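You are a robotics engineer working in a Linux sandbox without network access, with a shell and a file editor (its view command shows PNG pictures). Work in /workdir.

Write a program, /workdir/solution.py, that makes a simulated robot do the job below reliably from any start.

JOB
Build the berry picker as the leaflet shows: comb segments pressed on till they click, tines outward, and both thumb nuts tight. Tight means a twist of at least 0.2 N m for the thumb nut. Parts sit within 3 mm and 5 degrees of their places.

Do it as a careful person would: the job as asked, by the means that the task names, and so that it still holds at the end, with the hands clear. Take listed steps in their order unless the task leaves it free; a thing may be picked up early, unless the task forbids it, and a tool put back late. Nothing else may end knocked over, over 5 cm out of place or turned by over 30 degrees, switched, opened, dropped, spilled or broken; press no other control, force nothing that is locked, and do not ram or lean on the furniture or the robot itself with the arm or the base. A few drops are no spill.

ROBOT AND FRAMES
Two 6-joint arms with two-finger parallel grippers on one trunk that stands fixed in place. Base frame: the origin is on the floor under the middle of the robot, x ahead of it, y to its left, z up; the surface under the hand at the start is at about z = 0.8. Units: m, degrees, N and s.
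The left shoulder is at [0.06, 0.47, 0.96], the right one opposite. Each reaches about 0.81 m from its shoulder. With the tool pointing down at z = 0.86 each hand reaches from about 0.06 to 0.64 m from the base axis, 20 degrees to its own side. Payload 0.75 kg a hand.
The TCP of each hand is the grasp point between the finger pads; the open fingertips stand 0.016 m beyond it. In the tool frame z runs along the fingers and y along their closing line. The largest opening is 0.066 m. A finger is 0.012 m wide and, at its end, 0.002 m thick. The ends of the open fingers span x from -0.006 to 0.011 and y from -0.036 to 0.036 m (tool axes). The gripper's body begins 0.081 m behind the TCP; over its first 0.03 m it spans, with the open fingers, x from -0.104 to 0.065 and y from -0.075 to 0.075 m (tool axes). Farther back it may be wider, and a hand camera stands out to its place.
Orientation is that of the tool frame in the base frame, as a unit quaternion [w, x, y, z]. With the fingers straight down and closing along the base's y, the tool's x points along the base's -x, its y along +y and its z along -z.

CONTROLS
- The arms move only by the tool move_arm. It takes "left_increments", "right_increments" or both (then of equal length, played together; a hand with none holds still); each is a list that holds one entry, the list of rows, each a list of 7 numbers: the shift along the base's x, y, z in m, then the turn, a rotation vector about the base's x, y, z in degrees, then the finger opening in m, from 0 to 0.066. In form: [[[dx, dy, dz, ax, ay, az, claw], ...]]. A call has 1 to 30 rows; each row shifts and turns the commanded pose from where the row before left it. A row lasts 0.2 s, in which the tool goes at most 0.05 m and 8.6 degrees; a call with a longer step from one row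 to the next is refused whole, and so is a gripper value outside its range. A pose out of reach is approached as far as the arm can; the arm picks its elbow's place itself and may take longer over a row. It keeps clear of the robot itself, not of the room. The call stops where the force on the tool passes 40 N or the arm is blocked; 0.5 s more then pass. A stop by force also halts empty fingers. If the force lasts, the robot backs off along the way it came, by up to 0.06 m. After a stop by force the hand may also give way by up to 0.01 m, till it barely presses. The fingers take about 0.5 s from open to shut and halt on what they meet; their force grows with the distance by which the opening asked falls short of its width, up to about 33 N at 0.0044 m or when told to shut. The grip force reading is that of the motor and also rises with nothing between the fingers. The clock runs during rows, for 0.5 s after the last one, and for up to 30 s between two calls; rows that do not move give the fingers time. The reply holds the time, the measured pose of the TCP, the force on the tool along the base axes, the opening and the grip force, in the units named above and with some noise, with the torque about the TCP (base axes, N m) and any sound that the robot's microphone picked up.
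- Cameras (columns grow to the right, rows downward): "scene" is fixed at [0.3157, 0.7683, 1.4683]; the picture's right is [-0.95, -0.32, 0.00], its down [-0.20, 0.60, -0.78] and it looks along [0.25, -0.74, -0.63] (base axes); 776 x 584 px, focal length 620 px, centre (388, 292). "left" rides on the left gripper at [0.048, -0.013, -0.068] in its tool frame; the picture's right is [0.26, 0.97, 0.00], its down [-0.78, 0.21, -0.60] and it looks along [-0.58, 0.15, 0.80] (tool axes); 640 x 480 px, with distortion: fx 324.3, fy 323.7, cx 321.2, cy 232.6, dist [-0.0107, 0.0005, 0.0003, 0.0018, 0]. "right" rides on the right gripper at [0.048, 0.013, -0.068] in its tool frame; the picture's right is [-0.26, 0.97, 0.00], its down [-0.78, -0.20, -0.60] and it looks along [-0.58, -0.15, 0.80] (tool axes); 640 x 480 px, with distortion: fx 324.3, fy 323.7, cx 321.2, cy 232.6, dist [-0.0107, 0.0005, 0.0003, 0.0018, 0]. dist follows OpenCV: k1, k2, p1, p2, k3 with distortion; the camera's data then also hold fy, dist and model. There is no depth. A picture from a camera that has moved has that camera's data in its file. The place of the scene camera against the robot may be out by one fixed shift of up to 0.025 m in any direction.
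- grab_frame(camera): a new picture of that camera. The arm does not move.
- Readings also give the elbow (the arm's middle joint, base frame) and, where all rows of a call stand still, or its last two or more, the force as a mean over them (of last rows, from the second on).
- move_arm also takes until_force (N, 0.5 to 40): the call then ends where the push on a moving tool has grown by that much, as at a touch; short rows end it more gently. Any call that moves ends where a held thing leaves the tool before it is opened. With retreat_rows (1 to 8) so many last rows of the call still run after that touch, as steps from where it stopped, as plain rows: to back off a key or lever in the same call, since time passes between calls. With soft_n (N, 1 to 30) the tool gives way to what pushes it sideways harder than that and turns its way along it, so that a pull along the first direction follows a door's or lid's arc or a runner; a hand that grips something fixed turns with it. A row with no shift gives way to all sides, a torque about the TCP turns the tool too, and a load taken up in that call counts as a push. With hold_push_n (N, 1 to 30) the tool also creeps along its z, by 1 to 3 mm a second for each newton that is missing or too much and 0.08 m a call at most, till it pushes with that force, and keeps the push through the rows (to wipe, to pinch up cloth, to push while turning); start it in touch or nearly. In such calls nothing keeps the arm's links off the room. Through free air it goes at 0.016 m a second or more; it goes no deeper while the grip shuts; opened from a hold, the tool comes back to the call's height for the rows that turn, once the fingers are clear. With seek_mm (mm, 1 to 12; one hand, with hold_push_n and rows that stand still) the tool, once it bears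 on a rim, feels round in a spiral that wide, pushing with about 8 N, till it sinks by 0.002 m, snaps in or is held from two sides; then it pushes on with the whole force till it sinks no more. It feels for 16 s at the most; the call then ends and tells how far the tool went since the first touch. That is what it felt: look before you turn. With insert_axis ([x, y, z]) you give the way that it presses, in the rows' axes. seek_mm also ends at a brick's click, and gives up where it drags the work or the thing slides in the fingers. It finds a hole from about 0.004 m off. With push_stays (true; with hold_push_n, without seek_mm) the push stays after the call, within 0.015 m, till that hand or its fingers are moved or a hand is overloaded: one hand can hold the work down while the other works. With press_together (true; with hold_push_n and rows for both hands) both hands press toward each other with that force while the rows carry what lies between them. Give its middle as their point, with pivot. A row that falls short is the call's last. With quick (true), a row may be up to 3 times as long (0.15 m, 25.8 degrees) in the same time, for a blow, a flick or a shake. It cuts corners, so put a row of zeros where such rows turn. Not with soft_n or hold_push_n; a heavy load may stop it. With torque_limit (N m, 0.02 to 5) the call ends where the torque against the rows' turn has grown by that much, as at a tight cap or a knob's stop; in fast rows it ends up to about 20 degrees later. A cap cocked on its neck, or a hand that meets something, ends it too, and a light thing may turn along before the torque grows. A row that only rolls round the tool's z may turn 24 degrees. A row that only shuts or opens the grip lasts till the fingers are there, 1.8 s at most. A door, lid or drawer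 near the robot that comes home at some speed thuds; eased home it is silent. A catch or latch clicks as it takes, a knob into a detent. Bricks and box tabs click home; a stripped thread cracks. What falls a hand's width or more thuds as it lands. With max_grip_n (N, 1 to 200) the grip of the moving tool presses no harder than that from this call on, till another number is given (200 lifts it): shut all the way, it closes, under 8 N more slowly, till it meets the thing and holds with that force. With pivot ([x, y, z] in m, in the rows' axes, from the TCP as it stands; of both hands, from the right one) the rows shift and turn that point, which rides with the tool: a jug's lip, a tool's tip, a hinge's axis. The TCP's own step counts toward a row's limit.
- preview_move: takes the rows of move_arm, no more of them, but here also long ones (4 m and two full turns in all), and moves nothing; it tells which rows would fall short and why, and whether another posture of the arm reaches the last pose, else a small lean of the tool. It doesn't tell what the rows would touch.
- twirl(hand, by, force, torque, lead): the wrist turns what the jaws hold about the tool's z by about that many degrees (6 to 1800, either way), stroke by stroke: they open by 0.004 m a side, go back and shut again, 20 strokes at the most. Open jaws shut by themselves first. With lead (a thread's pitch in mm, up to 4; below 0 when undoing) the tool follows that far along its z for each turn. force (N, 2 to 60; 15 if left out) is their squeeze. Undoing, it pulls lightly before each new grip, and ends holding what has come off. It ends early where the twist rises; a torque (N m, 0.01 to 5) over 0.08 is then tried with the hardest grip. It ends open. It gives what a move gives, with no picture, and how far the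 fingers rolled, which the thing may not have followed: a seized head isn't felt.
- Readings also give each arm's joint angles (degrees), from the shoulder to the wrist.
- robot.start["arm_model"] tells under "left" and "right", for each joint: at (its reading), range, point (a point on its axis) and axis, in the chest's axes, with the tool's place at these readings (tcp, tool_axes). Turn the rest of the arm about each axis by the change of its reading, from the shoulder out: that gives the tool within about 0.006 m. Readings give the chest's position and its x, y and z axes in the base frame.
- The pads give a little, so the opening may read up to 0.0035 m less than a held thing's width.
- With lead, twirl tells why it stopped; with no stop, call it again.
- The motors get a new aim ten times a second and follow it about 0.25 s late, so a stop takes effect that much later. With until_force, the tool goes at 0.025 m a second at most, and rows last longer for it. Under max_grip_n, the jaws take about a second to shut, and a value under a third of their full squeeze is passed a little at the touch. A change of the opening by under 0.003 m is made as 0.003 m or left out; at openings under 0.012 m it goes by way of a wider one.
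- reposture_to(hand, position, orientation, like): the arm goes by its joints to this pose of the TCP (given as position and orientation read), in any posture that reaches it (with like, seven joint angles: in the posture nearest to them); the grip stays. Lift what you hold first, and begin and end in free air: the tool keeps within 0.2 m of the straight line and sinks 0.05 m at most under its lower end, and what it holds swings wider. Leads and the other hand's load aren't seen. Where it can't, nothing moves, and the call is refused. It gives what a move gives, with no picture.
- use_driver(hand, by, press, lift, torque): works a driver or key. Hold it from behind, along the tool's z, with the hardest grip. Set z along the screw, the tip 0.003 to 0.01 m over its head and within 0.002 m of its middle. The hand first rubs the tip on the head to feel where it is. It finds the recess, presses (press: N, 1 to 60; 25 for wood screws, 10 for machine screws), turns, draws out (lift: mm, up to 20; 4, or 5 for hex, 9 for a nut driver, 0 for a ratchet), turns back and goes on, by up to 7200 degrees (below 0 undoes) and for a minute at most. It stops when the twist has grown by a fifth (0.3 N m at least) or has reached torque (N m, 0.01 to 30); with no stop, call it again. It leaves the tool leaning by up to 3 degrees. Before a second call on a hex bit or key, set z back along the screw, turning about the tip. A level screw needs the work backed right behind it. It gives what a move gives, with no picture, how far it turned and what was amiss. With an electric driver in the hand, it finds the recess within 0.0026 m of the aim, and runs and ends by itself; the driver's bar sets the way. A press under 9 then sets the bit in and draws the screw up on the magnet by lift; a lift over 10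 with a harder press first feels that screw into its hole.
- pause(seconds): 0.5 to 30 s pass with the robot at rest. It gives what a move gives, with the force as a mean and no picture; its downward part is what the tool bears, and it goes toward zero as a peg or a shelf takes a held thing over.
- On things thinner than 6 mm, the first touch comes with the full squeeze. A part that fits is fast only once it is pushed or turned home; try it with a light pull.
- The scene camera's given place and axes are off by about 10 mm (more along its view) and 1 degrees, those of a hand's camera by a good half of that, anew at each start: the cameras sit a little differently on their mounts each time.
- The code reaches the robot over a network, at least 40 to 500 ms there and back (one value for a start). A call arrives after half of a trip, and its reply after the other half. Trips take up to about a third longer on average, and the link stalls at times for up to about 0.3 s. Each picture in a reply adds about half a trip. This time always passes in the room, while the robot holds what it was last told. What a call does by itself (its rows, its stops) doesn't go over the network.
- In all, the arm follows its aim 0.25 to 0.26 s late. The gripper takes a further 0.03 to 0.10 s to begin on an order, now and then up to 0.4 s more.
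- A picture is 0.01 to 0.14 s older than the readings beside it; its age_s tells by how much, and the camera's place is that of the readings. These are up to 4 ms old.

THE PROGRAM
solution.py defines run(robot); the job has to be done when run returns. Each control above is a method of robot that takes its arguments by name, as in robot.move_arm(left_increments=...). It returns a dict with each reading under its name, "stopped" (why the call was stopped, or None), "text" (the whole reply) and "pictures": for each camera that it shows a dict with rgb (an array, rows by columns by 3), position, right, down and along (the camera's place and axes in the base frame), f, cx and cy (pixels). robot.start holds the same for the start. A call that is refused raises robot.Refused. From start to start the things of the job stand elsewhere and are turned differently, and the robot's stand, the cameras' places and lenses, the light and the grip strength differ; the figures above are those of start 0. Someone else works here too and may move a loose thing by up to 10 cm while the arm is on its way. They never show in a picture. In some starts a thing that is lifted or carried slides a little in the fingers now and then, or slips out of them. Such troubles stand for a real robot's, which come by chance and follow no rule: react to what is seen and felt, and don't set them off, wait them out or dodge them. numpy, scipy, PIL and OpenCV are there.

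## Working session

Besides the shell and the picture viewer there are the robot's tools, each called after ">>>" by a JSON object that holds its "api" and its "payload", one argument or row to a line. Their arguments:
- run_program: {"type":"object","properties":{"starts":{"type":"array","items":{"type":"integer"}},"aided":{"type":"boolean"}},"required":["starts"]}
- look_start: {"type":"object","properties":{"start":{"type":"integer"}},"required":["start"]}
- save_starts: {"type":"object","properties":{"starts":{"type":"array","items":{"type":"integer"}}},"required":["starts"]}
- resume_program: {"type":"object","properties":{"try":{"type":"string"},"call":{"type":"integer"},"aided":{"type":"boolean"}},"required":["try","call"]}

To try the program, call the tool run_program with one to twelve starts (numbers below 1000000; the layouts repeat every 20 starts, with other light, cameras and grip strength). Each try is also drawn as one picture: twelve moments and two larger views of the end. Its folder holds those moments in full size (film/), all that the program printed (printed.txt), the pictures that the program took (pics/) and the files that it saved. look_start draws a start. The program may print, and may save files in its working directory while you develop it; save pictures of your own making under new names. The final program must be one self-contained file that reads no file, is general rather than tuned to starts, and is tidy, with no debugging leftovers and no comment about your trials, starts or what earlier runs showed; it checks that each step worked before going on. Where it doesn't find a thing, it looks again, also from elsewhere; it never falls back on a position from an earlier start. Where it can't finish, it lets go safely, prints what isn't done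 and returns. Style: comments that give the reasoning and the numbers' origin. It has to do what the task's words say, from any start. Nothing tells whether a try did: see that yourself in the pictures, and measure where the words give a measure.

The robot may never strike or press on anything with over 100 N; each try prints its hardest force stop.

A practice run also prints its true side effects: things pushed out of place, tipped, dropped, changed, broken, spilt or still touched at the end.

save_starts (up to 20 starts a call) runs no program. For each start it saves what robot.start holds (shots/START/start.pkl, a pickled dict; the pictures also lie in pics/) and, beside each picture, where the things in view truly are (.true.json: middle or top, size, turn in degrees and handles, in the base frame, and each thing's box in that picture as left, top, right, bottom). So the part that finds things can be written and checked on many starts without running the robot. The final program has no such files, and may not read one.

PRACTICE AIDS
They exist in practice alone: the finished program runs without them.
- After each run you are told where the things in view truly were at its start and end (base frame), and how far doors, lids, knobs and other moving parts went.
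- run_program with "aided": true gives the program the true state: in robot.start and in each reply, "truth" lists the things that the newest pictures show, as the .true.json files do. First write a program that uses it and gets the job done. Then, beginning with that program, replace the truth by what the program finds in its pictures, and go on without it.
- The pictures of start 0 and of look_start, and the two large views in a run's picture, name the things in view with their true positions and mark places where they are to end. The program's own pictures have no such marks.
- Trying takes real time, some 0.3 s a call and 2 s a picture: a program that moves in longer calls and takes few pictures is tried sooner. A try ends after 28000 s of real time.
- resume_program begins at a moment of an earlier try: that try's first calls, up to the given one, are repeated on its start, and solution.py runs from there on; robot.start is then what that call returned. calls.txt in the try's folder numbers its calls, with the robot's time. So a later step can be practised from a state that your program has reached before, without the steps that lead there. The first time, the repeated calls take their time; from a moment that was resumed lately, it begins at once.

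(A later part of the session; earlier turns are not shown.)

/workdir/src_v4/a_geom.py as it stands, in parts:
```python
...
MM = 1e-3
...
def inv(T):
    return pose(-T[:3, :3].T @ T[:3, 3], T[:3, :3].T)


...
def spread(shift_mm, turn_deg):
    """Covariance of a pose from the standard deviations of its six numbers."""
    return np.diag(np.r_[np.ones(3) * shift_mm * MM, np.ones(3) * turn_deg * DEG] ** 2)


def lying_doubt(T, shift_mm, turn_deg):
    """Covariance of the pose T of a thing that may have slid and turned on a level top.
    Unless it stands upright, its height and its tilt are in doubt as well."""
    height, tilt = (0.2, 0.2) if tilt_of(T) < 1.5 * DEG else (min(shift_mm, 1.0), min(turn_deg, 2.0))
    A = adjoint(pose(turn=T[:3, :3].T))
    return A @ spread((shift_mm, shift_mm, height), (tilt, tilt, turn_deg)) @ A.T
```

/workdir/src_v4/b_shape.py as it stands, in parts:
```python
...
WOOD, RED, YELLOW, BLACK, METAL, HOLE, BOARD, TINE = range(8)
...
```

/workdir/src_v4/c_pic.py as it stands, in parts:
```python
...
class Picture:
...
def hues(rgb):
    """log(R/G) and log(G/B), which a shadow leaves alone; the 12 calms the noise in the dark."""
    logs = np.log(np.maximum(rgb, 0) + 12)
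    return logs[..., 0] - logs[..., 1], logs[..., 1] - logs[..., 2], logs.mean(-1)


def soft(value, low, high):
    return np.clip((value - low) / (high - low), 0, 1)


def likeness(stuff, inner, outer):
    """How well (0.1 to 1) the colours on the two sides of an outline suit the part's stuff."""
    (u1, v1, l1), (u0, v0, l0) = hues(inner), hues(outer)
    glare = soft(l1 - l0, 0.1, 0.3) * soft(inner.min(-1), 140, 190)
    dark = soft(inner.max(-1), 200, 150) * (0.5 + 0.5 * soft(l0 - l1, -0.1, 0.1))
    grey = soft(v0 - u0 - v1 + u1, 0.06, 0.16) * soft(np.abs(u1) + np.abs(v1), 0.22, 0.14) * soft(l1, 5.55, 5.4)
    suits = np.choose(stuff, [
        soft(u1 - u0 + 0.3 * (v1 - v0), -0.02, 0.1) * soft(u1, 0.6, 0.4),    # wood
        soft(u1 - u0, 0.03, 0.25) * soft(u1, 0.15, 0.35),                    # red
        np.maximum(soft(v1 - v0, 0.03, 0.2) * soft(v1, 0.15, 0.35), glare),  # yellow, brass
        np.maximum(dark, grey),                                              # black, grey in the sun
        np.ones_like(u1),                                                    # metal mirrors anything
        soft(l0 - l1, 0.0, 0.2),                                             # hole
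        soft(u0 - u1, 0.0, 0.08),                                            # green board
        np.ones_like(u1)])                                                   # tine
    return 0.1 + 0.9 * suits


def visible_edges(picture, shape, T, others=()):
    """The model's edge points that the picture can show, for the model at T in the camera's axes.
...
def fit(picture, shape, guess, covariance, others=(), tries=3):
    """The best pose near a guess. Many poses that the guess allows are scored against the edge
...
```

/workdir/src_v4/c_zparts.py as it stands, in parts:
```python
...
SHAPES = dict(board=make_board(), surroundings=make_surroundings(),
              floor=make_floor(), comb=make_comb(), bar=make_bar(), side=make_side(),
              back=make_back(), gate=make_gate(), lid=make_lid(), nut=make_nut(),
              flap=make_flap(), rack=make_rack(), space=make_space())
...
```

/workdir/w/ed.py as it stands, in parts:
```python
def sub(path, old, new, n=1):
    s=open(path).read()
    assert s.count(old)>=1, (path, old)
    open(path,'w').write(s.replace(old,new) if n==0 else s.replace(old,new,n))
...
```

```bash
cd /workdir; cat w/eng.py | head -60; ls runs/*/pics*.pkl | head -40; sed -n 1,150p src/f_find.py
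```

```text
import glob,os,pickle
for f in sorted(glob.glob('/workdir/src/[a-x]_*.py')): exec(compile(open(f).read(),f,'exec'))
np.set_printoptions(precision=2,suppress=True,linewidth=200)
def draw(pic,items,scale=2,crop=None,img=None):
    im=cv2.resize(pic.rgb[:,:,::-1].astype(np.uint8),None,fx=scale,fy=scale,interpolation=cv2.INTER_CUBIC)
    allp=[]
    for k,(sh,T) in enumerate(items):
        keep,pts,px,n,rim=visible_edges(pic,sh,T,[x for j,x in enumerate(items) if j!=k])
        allp.append(px)
        for p,nn,r in zip(px,n,rim):
            q=(p+0.5)*scale-0.5;t=nn[::-1]*(1,-1)*2
            cv2.line(im,tuple(((q-t)*16).astype(int)),tuple(((q+t)*16).astype(int)),(255,255,0) if r else (255,0,255),1,cv2.LINE_AA,4)
    if crop is not None:
        allp=np.vstack(allp[:1]); c=(allp.min(0)+allp.max(0))/2*scale if len(allp) else np.array([320,240])*scale
        x=int(np.clip(c[0]-crop[0]/2,0,im.shape[1]-crop[0]));y=int(np.clip(c[1]-crop[1]/2,0,im.shape[0]-crop[1]))
        im=im[y:y+crop[1],x:x+crop[0]]
    return im
def mont(a,n=3,name='/workdir/w/a.png'):
    a=list(a)
    while len(a)%n: a.append(a[0]*0)
    cv2.imwrite(name,np.vstack([np.hstack(a[i:i+n]) for i in range(0,len(a),n)]))
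exec(compile(open('/workdir/w/dev.py').read(),'/workdir/w/dev.py','exec')); plain_photo=_photo
runs/008_start2/pics.pkl
runs/010_start2/pics.pkl
runs/010_start7/pics.pkl
runs/011_start2/pics.pkl
runs/011_start7/pics.pkl
runs/014_start2/pics.pkl
runs/014_start6/pics.pkl
runs/017_start6/pics.pkl
runs/018_start6/pics.pkl
runs/019_start6/pics.pkl
runs/021_start6/pics.pkl
runs/022_start6/pics.pkl
runs/023_start6/pics.pkl
runs/024_start6/pics.pkl
runs/025_start6/pics.pkl
runs/026_start6/pics.pkl
runs/027_start20/pics.pkl
runs/027_start21/pics.pkl
runs/027_start23/pics.pkl
runs/027_start24/pics.pkl
runs/027_start25/pics.pkl
runs/027_start27/pics.pkl
runs/027_start28/pics.pkl
runs/027_start29/pics.pkl
runs/027_start31/pics.pkl
runs/027_start32/pics.pkl
runs/027_start34/pics.pkl
runs/027_start35/pics.pkl
runs/030_start53/pics.pkl
runs/033_start96/pics00.pkl
runs/034_start96/pics00.pkl
runs/035_start100/pics00.pkl
runs/035_start101/pics00.pkl
runs/035_start102/pics00.pkl
runs/035_start103/pics00.pkl
runs/035_start104/pics00.pkl
runs/035_start104/pics01.pkl
runs/035_start105/pics00.pkl
runs/035_start106/pics00.pkl
runs/035_start107/pics00.pkl

# ---------------------------------------------------------------------------
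# Searching: pictures are laid onto level planes, where the top edges of an
# upright part look the same from everywhere and can be matched by a stencil.
# ---------------------------------------------------------------------------
CELL = 2 * MM
HEADINGS = np.arange(16) * np.pi / 8


@functools.lru_cache(None)
def stencil(shape):
    """A shape's edges from straight above: points, the headings out of the shape, and their stuff."""
    eye = Z * 100.0
    points, out, _, seen = shape.outline(eye)
    keep = seen & (np.abs(shape.tangents[:, 2]) < 0.3) & (shape.stuff != HOLE) & ~shape.hides(points, eye)
    if WOOD in shape.stuff:
        keep &= shape.stuff != METAL    # the floor's pegs are too fine for the cells
    keep = np.flatnonzero(keep)[::max(keep.sum() // 60, 1)]
    return points[keep], np.arctan2(out[keep, 1], out[keep, 0]), shape.stuff[keep]


class Overhead:
    """Several pictures of a square or oblong of the work frame."""

    def __init__(self, pictures, middle, half):
        axes = [np.arange(m - h, m + h, CELL) for m, h in zip(middle, half)]
        self.grid = np.stack(np.meshgrid(*axes, indexing='ij'), -1)
        self.pictures, self.known = pictures, {}

    def edges(self, level, stuff):
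        """For each heading and cell, how much the pictures show an edge of that stuff there."""
        if (level, stuff) not in self.known:
            points = np.dstack([self.grid, np.full(self.grid.shape[:2], level)])
            total = np.zeros((len(HEADINGS), *points.shape[:2]), np.float32)
            weights = np.full(points.shape[:2], 0.02, np.float32)
            for picture in self.pictures:
                local = apply(inv(picture.camera), points)
                pixels = picture.project(local)
                steep = (picture.camera[2, 3] - level) / np.linalg.norm(local, axis=2)
                weight = np.float32(steep ** 3 * (picture.shows(pixels, 6) & (local[..., 2] > 0.03) & (steep > 0.45)))
                column, row, columns, rows = cv2.boundingRect(np.uint8(weight > 0))
                if min(rows, columns) > 2:
                    box = np.s_[row:row + rows, column:column + columns]
                    total[:, box[0], box[1]] += weight[box] * edges_by_heading(picture.sample(pixels[box]), stuff)
                    weights += weight
            self.known[level, stuff] = np.uint8(255 * total / weights)
        return self.known[level, stuff]

    def shown_in(self, colour, points):
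        """The largest share of the points that any one picture shows in a colour."""
        most = 0
        for picture in self.pictures:
            pixels = picture.project(apply(inv(picture.camera), points))
            u, v, _ = hues(picture.sample(pixels[None])[0])
            suits = {BOARD: (u < -0.03) & (v - u > 0.14), RED: u > 0.3, YELLOW: v - u > 0.2}[colour]
            most = max(most, np.mean(picture.shows(pixels) & suits))
        return most

    def may_be_slot(self, T):
        """Along a rack's slot the board is hidden on both sides."""
        return all(self.shown_in(BOARD, apply(T, np.linspace((-35, y, 6), (35, y, 6), 15) * MM)) < 0.3
                   for y in (-13, 13))

    def has_its_colour(self, kind, T):
        """The edges of the board and the table might pass for those of a plain plate."""
        shape = SHAPES[kind]
        inside = apply(T, (shape.probes[::9] + shape.middle) / 2)
        return kind not in SLOTS or self.shown_in(shape.stuff[0], inside) > 0.5

    def search(self, shape, height, most, symmetry=1):
        """The likeliest poses of a shape that stands at a height, the best first, with their scores."""
        points, headings, stuff = stencil(shape)
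        levels = np.round((points[:, 2] + height) / (3 * MM)) * 3 * MM
        rim = int(np.linalg.norm(points[:, :2], axis=1).max() / CELL) + 1
        maps = {key: np.pad(self.edges(*key), ((0, 0), (rim, rim), (rim, rim))) for key in set(zip(levels, stuff))}
        # Each of the outline's four sides has to be there, or any long edge would pass for a part.
        sides = np.where(stuff == TINE, 4, np.rint(headings / (np.pi / 2)) % 4)
        sides = [np.flatnonzero(sides == side) for side in np.unique(sides)]
        rows, columns = self.grid.shape[:2]
        best, best_yaw = np.zeros((2, rows, columns), np.float32)
        for yaw in np.arange(0, 360 / symmetry, 3) * DEG:
            cells = np.rint((points @ rot(Z * yaw).T)[:, :2] / CELL).astype(int) + rim
            bins = np.rint((headings + yaw) / HEADINGS[1]).astype(int) % len(HEADINGS)
            score = np.ones((rows, columns), np.float32)
            for side in sides:
                total = np.zeros((rows, columns), np.uint16)
                for i in side:
                    total += maps[levels[i], stuff[i]][bins[i], cells[i, 0]:, cells[i, 1]:][:rows, :columns]
                score *= total * np.float32(0.9 / 255 / len(side)) + np.float32(0.1)
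            best_yaw[score > best] = yaw
            best = np.maximum(best, score)
        best, found = best ** (1 / len(sides)), []
        for _ in range(most):
            cell = np.unravel_index(best.argmax(), best.shape)
            found.append((best[cell], flat(*self.grid[cell], height, best_yaw[cell])))
            cv2.circle(best, (int(cell[1]), int(cell[0])), int(11 * MM / CELL), 0, -1)
        return found


def edges_by_heading(colour, stuff):
    u, v, light = hues(colour)
    if stuff == BLACK:      # a comb's head is about as bright as the board, but grey instead of green
        green = (v - u) / 2
        board = np.clip(np.percentile(green, 75), 0.09, 0.2)
        filled = soft(np.abs(green + 0.125 - board), 0.06, 0.025) * soft(light, 5.5, 5.3) * soft(np.abs(u), 0.25, 0.15)
    elif stuff == RED:      # a wall's top often borders on its own flank
        filled = soft(u, 0.35, 0.55)
    along_x, along_y = (cv2.Sobel(colour, cv2.CV_32F, *order) / 8 for order in ((0, 1), (1, 0)))
    xx, yy, xy = (along_x ** 2).sum(2), (along_y ** 2).sum(2), (along_x * along_y).sum(2)
    heading = 0.5 * np.arctan2(2 * xy, xx - yy)
    contrast = (xx + yy) / (4.0 + 0.06 * colour.mean(2)) ** 2
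    rows, columns = np.indices(heading.shape, np.float32)

    def beside(image):
        return (cv2.remap(image, columns + step * np.sin(heading), rows + step * np.cos(heading),
                          cv2.INTER_LINEAR, borderMode=cv2.BORDER_REPLICATE) for step in (-1.5, 1.5))
    agree = np.cos(heading - np.float32(HEADINGS)[:, None, None])
    if stuff in (BLACK, RED):
        behind, ahead = beside(np.float32(filled))
        suits = np.where(agree > 0, behind * (1 - 0.4 * ahead), ahead * (1 - 0.4 * behind))
        contrast *= 4
    else:
        behind, ahead = beside(colour)
        suits = np.where(agree > 0, likeness(stuff, behind, ahead), likeness(stuff, ahead, behind))
    return contrast / (1 + contrast) * suits * soft(np.abs(agree), 0.86, 0.97)


def way_to_ground(shape, T, eye):
    """One camera tells little along its line of sight. So a thing that seems sunk into the board or
    the table, or afloat by less than a tine's height, has this way to go along that line."""
    lowest, ray = apply(T, shape.hull)[:, 2].min(), unit(eye - apply(T, shape.middle))
    for ground in (0, SHAPES['board'].low[2]):
        if -7 * MM < lowest - ground < 3 * MM:
            return ray * (ground - lowest) / max(ray[2], 0.5)
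    return np.zeros(3)


def resting(shape, T, parts):
    """The pose in which a shape settles from T: on the table, on the parts, or across their edges."""
    T = flat(*T[:2, 3], 0, yaw_of(T))
    points = np.vstack([np.linspace(corners, np.roll(corners, 2, 0), 12).reshape(-1, 3) for corners in shape.corners]
                       + [shape.probes])
    ground = np.full(len(points), SHAPES['board'].low[2])
    for part in parts:
        if np.linalg.norm(apply(part.T, part.shape.middle) - apply(T, shape.middle)) < part.shape.span + shape.span:
            ground = np.maximum(ground, part.shape.heights(part.T, apply(T, points)))
    # Its middle sinks as low as it can, by a shift and two tilts, with no point underground.
    lift = np.c_[np.ones(len(points)), points[:, 1], -points[:, 0]]
    z, *tilt = linprog((1, 0, 0), -lift, points[:, 2] - ground, bounds=(-0.5, 0.5)).x
    return nudge(T, np.r_[0, 0, z, tilt, 0])
```

```bash
cd /workdir; python -c "
import cv2,numpy as np
im=cv2.imread('runs/049_start3013/pics/420_left.png')[...,::-1].astype(float); im=cv2.GaussianBlur(im,(0,0),1.5)
for (x,y) in [(265,75),(250,75),(240,180),(222,180),(222,260),(330,90),(330,70),(390,150),(402,150),(372,250),(386,240),(230,320),(280,395),(60,110),(550,30)]:
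    c=im[y,x]; l=np.log(c+12); print(x,y,c.round(),(l[0]-l[1]).round(2),(l[1]-l[2]).round(2))
"; nproc; free -g
```

```text
265 75 [247. 204. 200.] 0.18 0.02
250 75 [159. 180. 160.] -0.11 0.11
240 180 [243. 225. 223.] 0.07 0.01
222 180 [128. 145. 126.] -0.11 0.13
222 260 [238. 211. 208.] 0.11 0.01
330 90 [244. 200. 195.] 0.19 0.02
330 70 [184. 195. 175.] -0.05 0.1
390 150 [240. 195. 189.] 0.2 0.03
402 150 [168. 183. 163.] -0.08 0.11
372 250 [236. 203. 198.] 0.14 0.02
386 240 [168. 183. 165.] -0.08 0.1
230 320 [231. 186. 181.] 0.2 0.03
280 395 [223. 144. 130.] 0.41 0.1
60 110 [243. 240. 230.] 0.01 0.04
550 30 [239. 235. 206.] 0.02 0.13
2
               total        used        free      shared  buff/cache   available
Mem:               3           0           3           0           0           3
Swap:              0           0           0
```

```bash
cd /workdir; cp -r src src_v5pre; cat > w/t88.py <<'EOF'
exec(open('/workdir/w/eng.py').read())
import sys
def load(f):
    out=[]
    with open(f,'rb') as h:
        while True:
            try: out.append(pickle.load(h))
            except EOFError: return out
def mk(d):
    p=Picture.__new__(Picture); p.__dict__.update(d); p.rgb=cv2.imdecode(d['rgb'],1); p.smooth=cv2.GaussianBlur(p.rgb.astype(np.float32),(0,0),0.6)
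    p.free=np.unpackbits(d['free']).reshape(480,640).astype(bool); p.claimed=np.zeros((480,640),np.uint8); p.camera=d['tool']@d['lens']; return p
old=likeness
def new(stuff, inner, outer):
    (u1, v1, l1), (u0, v0, l0) = hues(inner), hues(outer)
    pink = soft(inner.min(-1), 140, 190) * soft(u1 - v1, 0.02, 0.1)
    r=0.1+0.9*soft(u1 - u0, 0.03, 0.25) * np.maximum(soft(u1, 0.15, 0.35), pink)
    return np.where(stuff==RED, r, old(stuff,inner,outer))
for f in ['/workdir/runs/049_start3013/pics00.pkl']+sorted(glob.glob('/workdir/runs/03[5-9]*/pics00.pkl'))[:14]:
    res=[]
    for d in load(f)[::1 if '049' in f else 3]:
        p=mk(d)
        for k,T,s in d['parts']:
            if k in('side','lid') and s is None:
                g=inv(p.camera)@T
                if len(visible_edges(p,SHAPES[k],g)[0])<60: continue
                r=[]
                for likeness in (old,new): r.append(fit(p,SHAPES[k],g,lying_doubt(T,4,4)+spread(1,.3)))
                res.append((r[0].score,r[1].score,np.linalg.norm(r[0].T[:3,3]-r[1].T[:3,3])/MM))
    res=np.array(res)
    if len(res): print(f.split('/')[-2],len(res),res.mean(0),'max gain %.2f'%(res[:,1]-res[:,0]).max(),'max shift %.1f'%res[:,2].max(), res if '049' in f else '')
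EOF
timeout 500 python w/t88.py
```

```text
049_start3013 11 [0.44 0.47 0.16] max gain 0.24 max shift 1.3 [[0.05 0.05 0.  ]
 [0.69 0.72 0.  ]
 [0.05 0.05 0.42]
 [0.94 0.94 0.  ]
 [0.03 0.03 0.  ]
 [0.87 0.87 0.  ]
 [0.03 0.03 1.25]
 [0.94 0.94 0.  ]
 [0.02 0.02 0.  ]
 [0.94 0.94 0.  ]
 [0.27 0.51 0.11]]
035_start100 2 [0.55 0.55 0.  ] max gain 0.00 max shift 0.0 
035_start101 2 [0.56 0.56 0.  ] max gain 0.00 max shift 0.0 
035_start102 1 [0.59 0.59 0.  ] max gain 0.00 max shift 0.0 
035_start103 2 [0.52 0.52 0.  ] max gain 0.00 max shift 0.0 
035_start104 3 [0.66 0.66 0.  ] max gain 0.00 max shift 0.0 
035_start105 5 [0.63 0.63 0.01] max gain 0.02 max shift 0.0 
035_start106 1 [0.64 0.64 0.  ] max gain 0.00 max shift 0.0 
035_start107 6 [0.63 0.63 0.  ] max gain 0.01 max shift 0.0 
035_start108 1 [0.67 0.67 0.  ] max gain 0.00 max shift 0.0 
036_start100 7 [0.55 0.55 0.  ] max gain 0.00 max shift 0.0 
036_start101 6 [0.55 0.55 0.  ] max gain 0.00 max shift 0.0 
```

```bash
cd /workdir; python - <<'EOF'
exec(open('w/ed.py').read())
sub(C,"""    suits = np.choose(stuff, [
""","""    pink = soft(inner.min(-1), 140, 190) * soft(u1 - v1, 0.02, 0.1)
    suits = np.choose(stuff, [
""")
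s=open(C).read()
a=s.index("        soft(u1 - u0 + 0.3"); b=s.index("    return 0.1 + 0.9 * suits")
rows=[("soft(u1 - u0 + 0.3 * (v1 - v0), -0.02, 0.1) * soft(u1, 0.6, 0.4),","wood"),
("soft(u1 - u0, 0.03, 0.25) * np.maximum(soft(u1, 0.15, 0.35), pink),","red, pink in glare"),
("np.maximum(soft(v1 - v0, 0.03, 0.2) * soft(v1, 0.15, 0.35), glare),","yellow, brass"),
("np.maximum(dark, grey),","black, grey in the sun"),
("np.ones_like(u1),","metal mirrors anything"),
("soft(l0 - l1, 0.0, 0.2),","hole"),
("soft(u0 - u1, 0.0, 0.08),","green board"),
("np.ones_like(u1)])","tine")]
s=s[:a]+''.join('        %-69s# %s\n'%r for r in rows)+s[b:]
open(C,'w').write(s)
EOF
sed -n 45,66p src/c_pic.py; python w/final.py solution.py && python w/names.py solution.py; cp solution.py w/final_v5.py; rm -rf src_v5pre; cp -r src src_v5; diff w/final_v4.py solution.py; df -h /workdir | tail -1
```

```text
def soft(value, low, high):
    return np.clip((value - low) / (high - low), 0, 1)


def likeness(stuff, inner, outer):
    """How well (0.1 to 1) the colours on the two sides of an outline suit the part's stuff."""
    (u1, v1, l1), (u0, v0, l0) = hues(inner), hues(outer)
    glare = soft(l1 - l0, 0.1, 0.3) * soft(inner.min(-1), 140, 190)
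    dark = soft(inner.max(-1), 200, 150) * (0.5 + 0.5 * soft(l0 - l1, -0.1, 0.1))
    grey = soft(v0 - u0 - v1 + u1, 0.06, 0.16) * soft(np.abs(u1) + np.abs(v1), 0.22, 0.14) * soft(l1, 5.55, 5.4)
    pink = soft(inner.min(-1), 140, 190) * soft(u1 - v1, 0.02, 0.1)
    suits = np.choose(stuff, [
        soft(u1 - u0 + 0.3 * (v1 - v0), -0.02, 0.1) * soft(u1, 0.6, 0.4),    # wood
        soft(u1 - u0, 0.03, 0.25) * np.maximum(soft(u1, 0.15, 0.35), pink),  # red, pink in glare
        np.maximum(soft(v1 - v0, 0.03, 0.2) * soft(v1, 0.15, 0.35), glare),  # yellow, brass
        np.maximum(dark, grey),                                              # black, grey in the sun
        np.ones_like(u1),                                                    # metal mirrors anything
        soft(l0 - l1, 0.0, 0.2),                                             # hole
        soft(u0 - u1, 0.0, 0.08),                                            # green board
        np.ones_like(u1)])                                                   # tine
    return 0.1 + 0.9 * suits

2676 lines; too long: []
314a315
>     pink = soft(inner.min(-1), 140, 190) * soft(u1 - v1, 0.02, 0.1)
317c318
<         soft(u1 - u0, 0.03, 0.25) * soft(u1, 0.15, 0.35),                    # red
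---
>         soft(u1 - u0, 0.03, 0.25) * np.maximum(soft(u1, 0.15, 0.35), pink),  # red, pink in glare
1258c1259
< def plan_righting(arms, start, board, keep_off):
---
> def plan_righting(arms, start, board, keep_off, elsewhere=False):
1260c1261,1262
<     and puts it down leaning the other. Failing that, a carry to where this can be done."""
---
>     and puts it down leaning the other. Failing that, or if it is to be tried elsewhere, a carry to
>     where this can be done."""
1262c1264
<     for left in (quarters - 1, quarters):
---
>     for left in sorted((quarters - 1, quarters), reverse=elsewhere):
1312a1315,1317
>     def remoteness(T):
>         return min(np.linalg.norm(apply(arm.footing(), arm.shoulder) - T[:3, 3]) for arm in arms)
> 
1320a1326
>         risk += not carry and remoteness(end.T) > remoteness(part.T)
1557a1564,1573
> def way_to_ground(shape, T, eye):
>     """One camera tells little along its line of sight. So a thing that seems sunk into the board or
>     the table, or afloat by less than a tine's height, has this way to go along that line."""
>     lowest, ray = apply(T, shape.hull)[:, 2].min(), unit(eye - apply(T, shape.middle))
>     for ground in (0, SHAPES['board'].low[2]):
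>         if -7 * MM < lowest - ground < 3 * MM:
>             return ray * (ground - lowest) / max(ray[2], 0.5)
>     return np.zeros(3)
> 
> 
1645a1662,1664
>         if tilt_of(T) > 45 * DEG:
>             way = way_to_ground(shape, found.true, picture.camera[:3, 3])
>             found.seen, found.true = shifted(found.seen, way), shifted(found.true, way)
2001a2021,2022
>     misses = 0      # picks that have failed in a row
> 
2009a2031,2046
>     def come_down(self, arm, part, in_part, halt, aside, feels):
>         """Looks at a part from just above it and lowers the open fingers round it, with a halt at
>         which the arm's miss is made good. Returns the tool's pose that the grasp calls for."""
>         arm.line(arm.ramp(part.T @ in_part, TIP)(halt + 12 * MM), shift=10 * MM, rest=2)
>         tool = self.sight_loose(arm, arm.photo(), part, 1.5) @ in_part
>         # Both tips are to reach the board, although a lying gate slopes by some 3 degrees on its axle.
>         if feels and abs(tool[2, 1]) < 5 * DEG:
>             level = rot(np.cross(Z, tool[:3, 1]) * tool[2, 1]) @ tool[:3, :3]
>             tool = pose(apply(tool, TIP) - level @ TIP - Z * 1.5 * MM, level)
>         ramp = arm.ramp(shifted(tool, tool[:3, 1] * aside), TIP)
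>         arm.poise(ramp, halt + 12 * MM)
>         arm.step_down(ramp, halt)
>         arm.adapt(ramp(halt))
>         arm.step_down(ramp, 0)
>         return tool
> 
2019,2022c2056
<         arm.line(arm.ramp(part.T @ in_part, TIP)(20 * MM), shift=10 * MM, rest=2)
<         tool = self.sight_loose(arm, arm.photo(), part, 1.5) @ in_part
<         # Tines and a lying gate are only 4 to 5 mm high, so the tips feel for the board. Both are
<         # to reach it, although the gate slopes by some 3 degrees on its axle.
---
>         # Tines and a lying gate are only 4 to 5 mm high, so the tips feel for the board.
2024,2032c2058,2065
<         if feels and abs(tool[2, 1]) < 5 * DEG:
<             level = rot(np.cross(Z, tool[:3, 1]) * tool[2, 1]) @ tool[:3, :3]
<             tool = pose(apply(tool, TIP) - level @ TIP - Z * 1.5 * MM, level)
<         ramp = arm.ramp(tool, TIP)
<         arm.poise(ramp, 20 * MM)
<         arm.step_down(ramp, 8 * MM)
<         arm.adapt(ramp(8 * MM))
<         arm.step_down(ramp, 0)
<         if arm.tool[2, 3] - tool[2, 3] > 4 * MM:
---
>         # A lying side or back leaves the open fingers 2 mm each. So they halt clear above it, and if
>         # one of them lands on it all the same, they try a little to either side.
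>         halt, asides = (15, (0, 0, 1.5, -1.5, 3, -3)) if grasp.width > OPEN - 8 * MM else (8, (0,))
>         for aside in asides:
>             tool = self.come_down(arm, part, in_part, halt * MM, aside * MM, feels)
>             if arm.tool[2, 3] - tool[2, 3] < 4 * MM:
>                 break
>         else:
2056a2090
>         self.misses += 1
2057a2092
>         self.misses = 0
2449c2484
<                 ((p, plan_righting(self.arms, self.station(p), self.board.T, self.spaces()))
---
>                 ((p, plan_righting(self.arms, self.station(p), self.board.T, self.spaces(), self.misses % 3 == 2))
/dev/vda        252G   17G   65G  20% /
```

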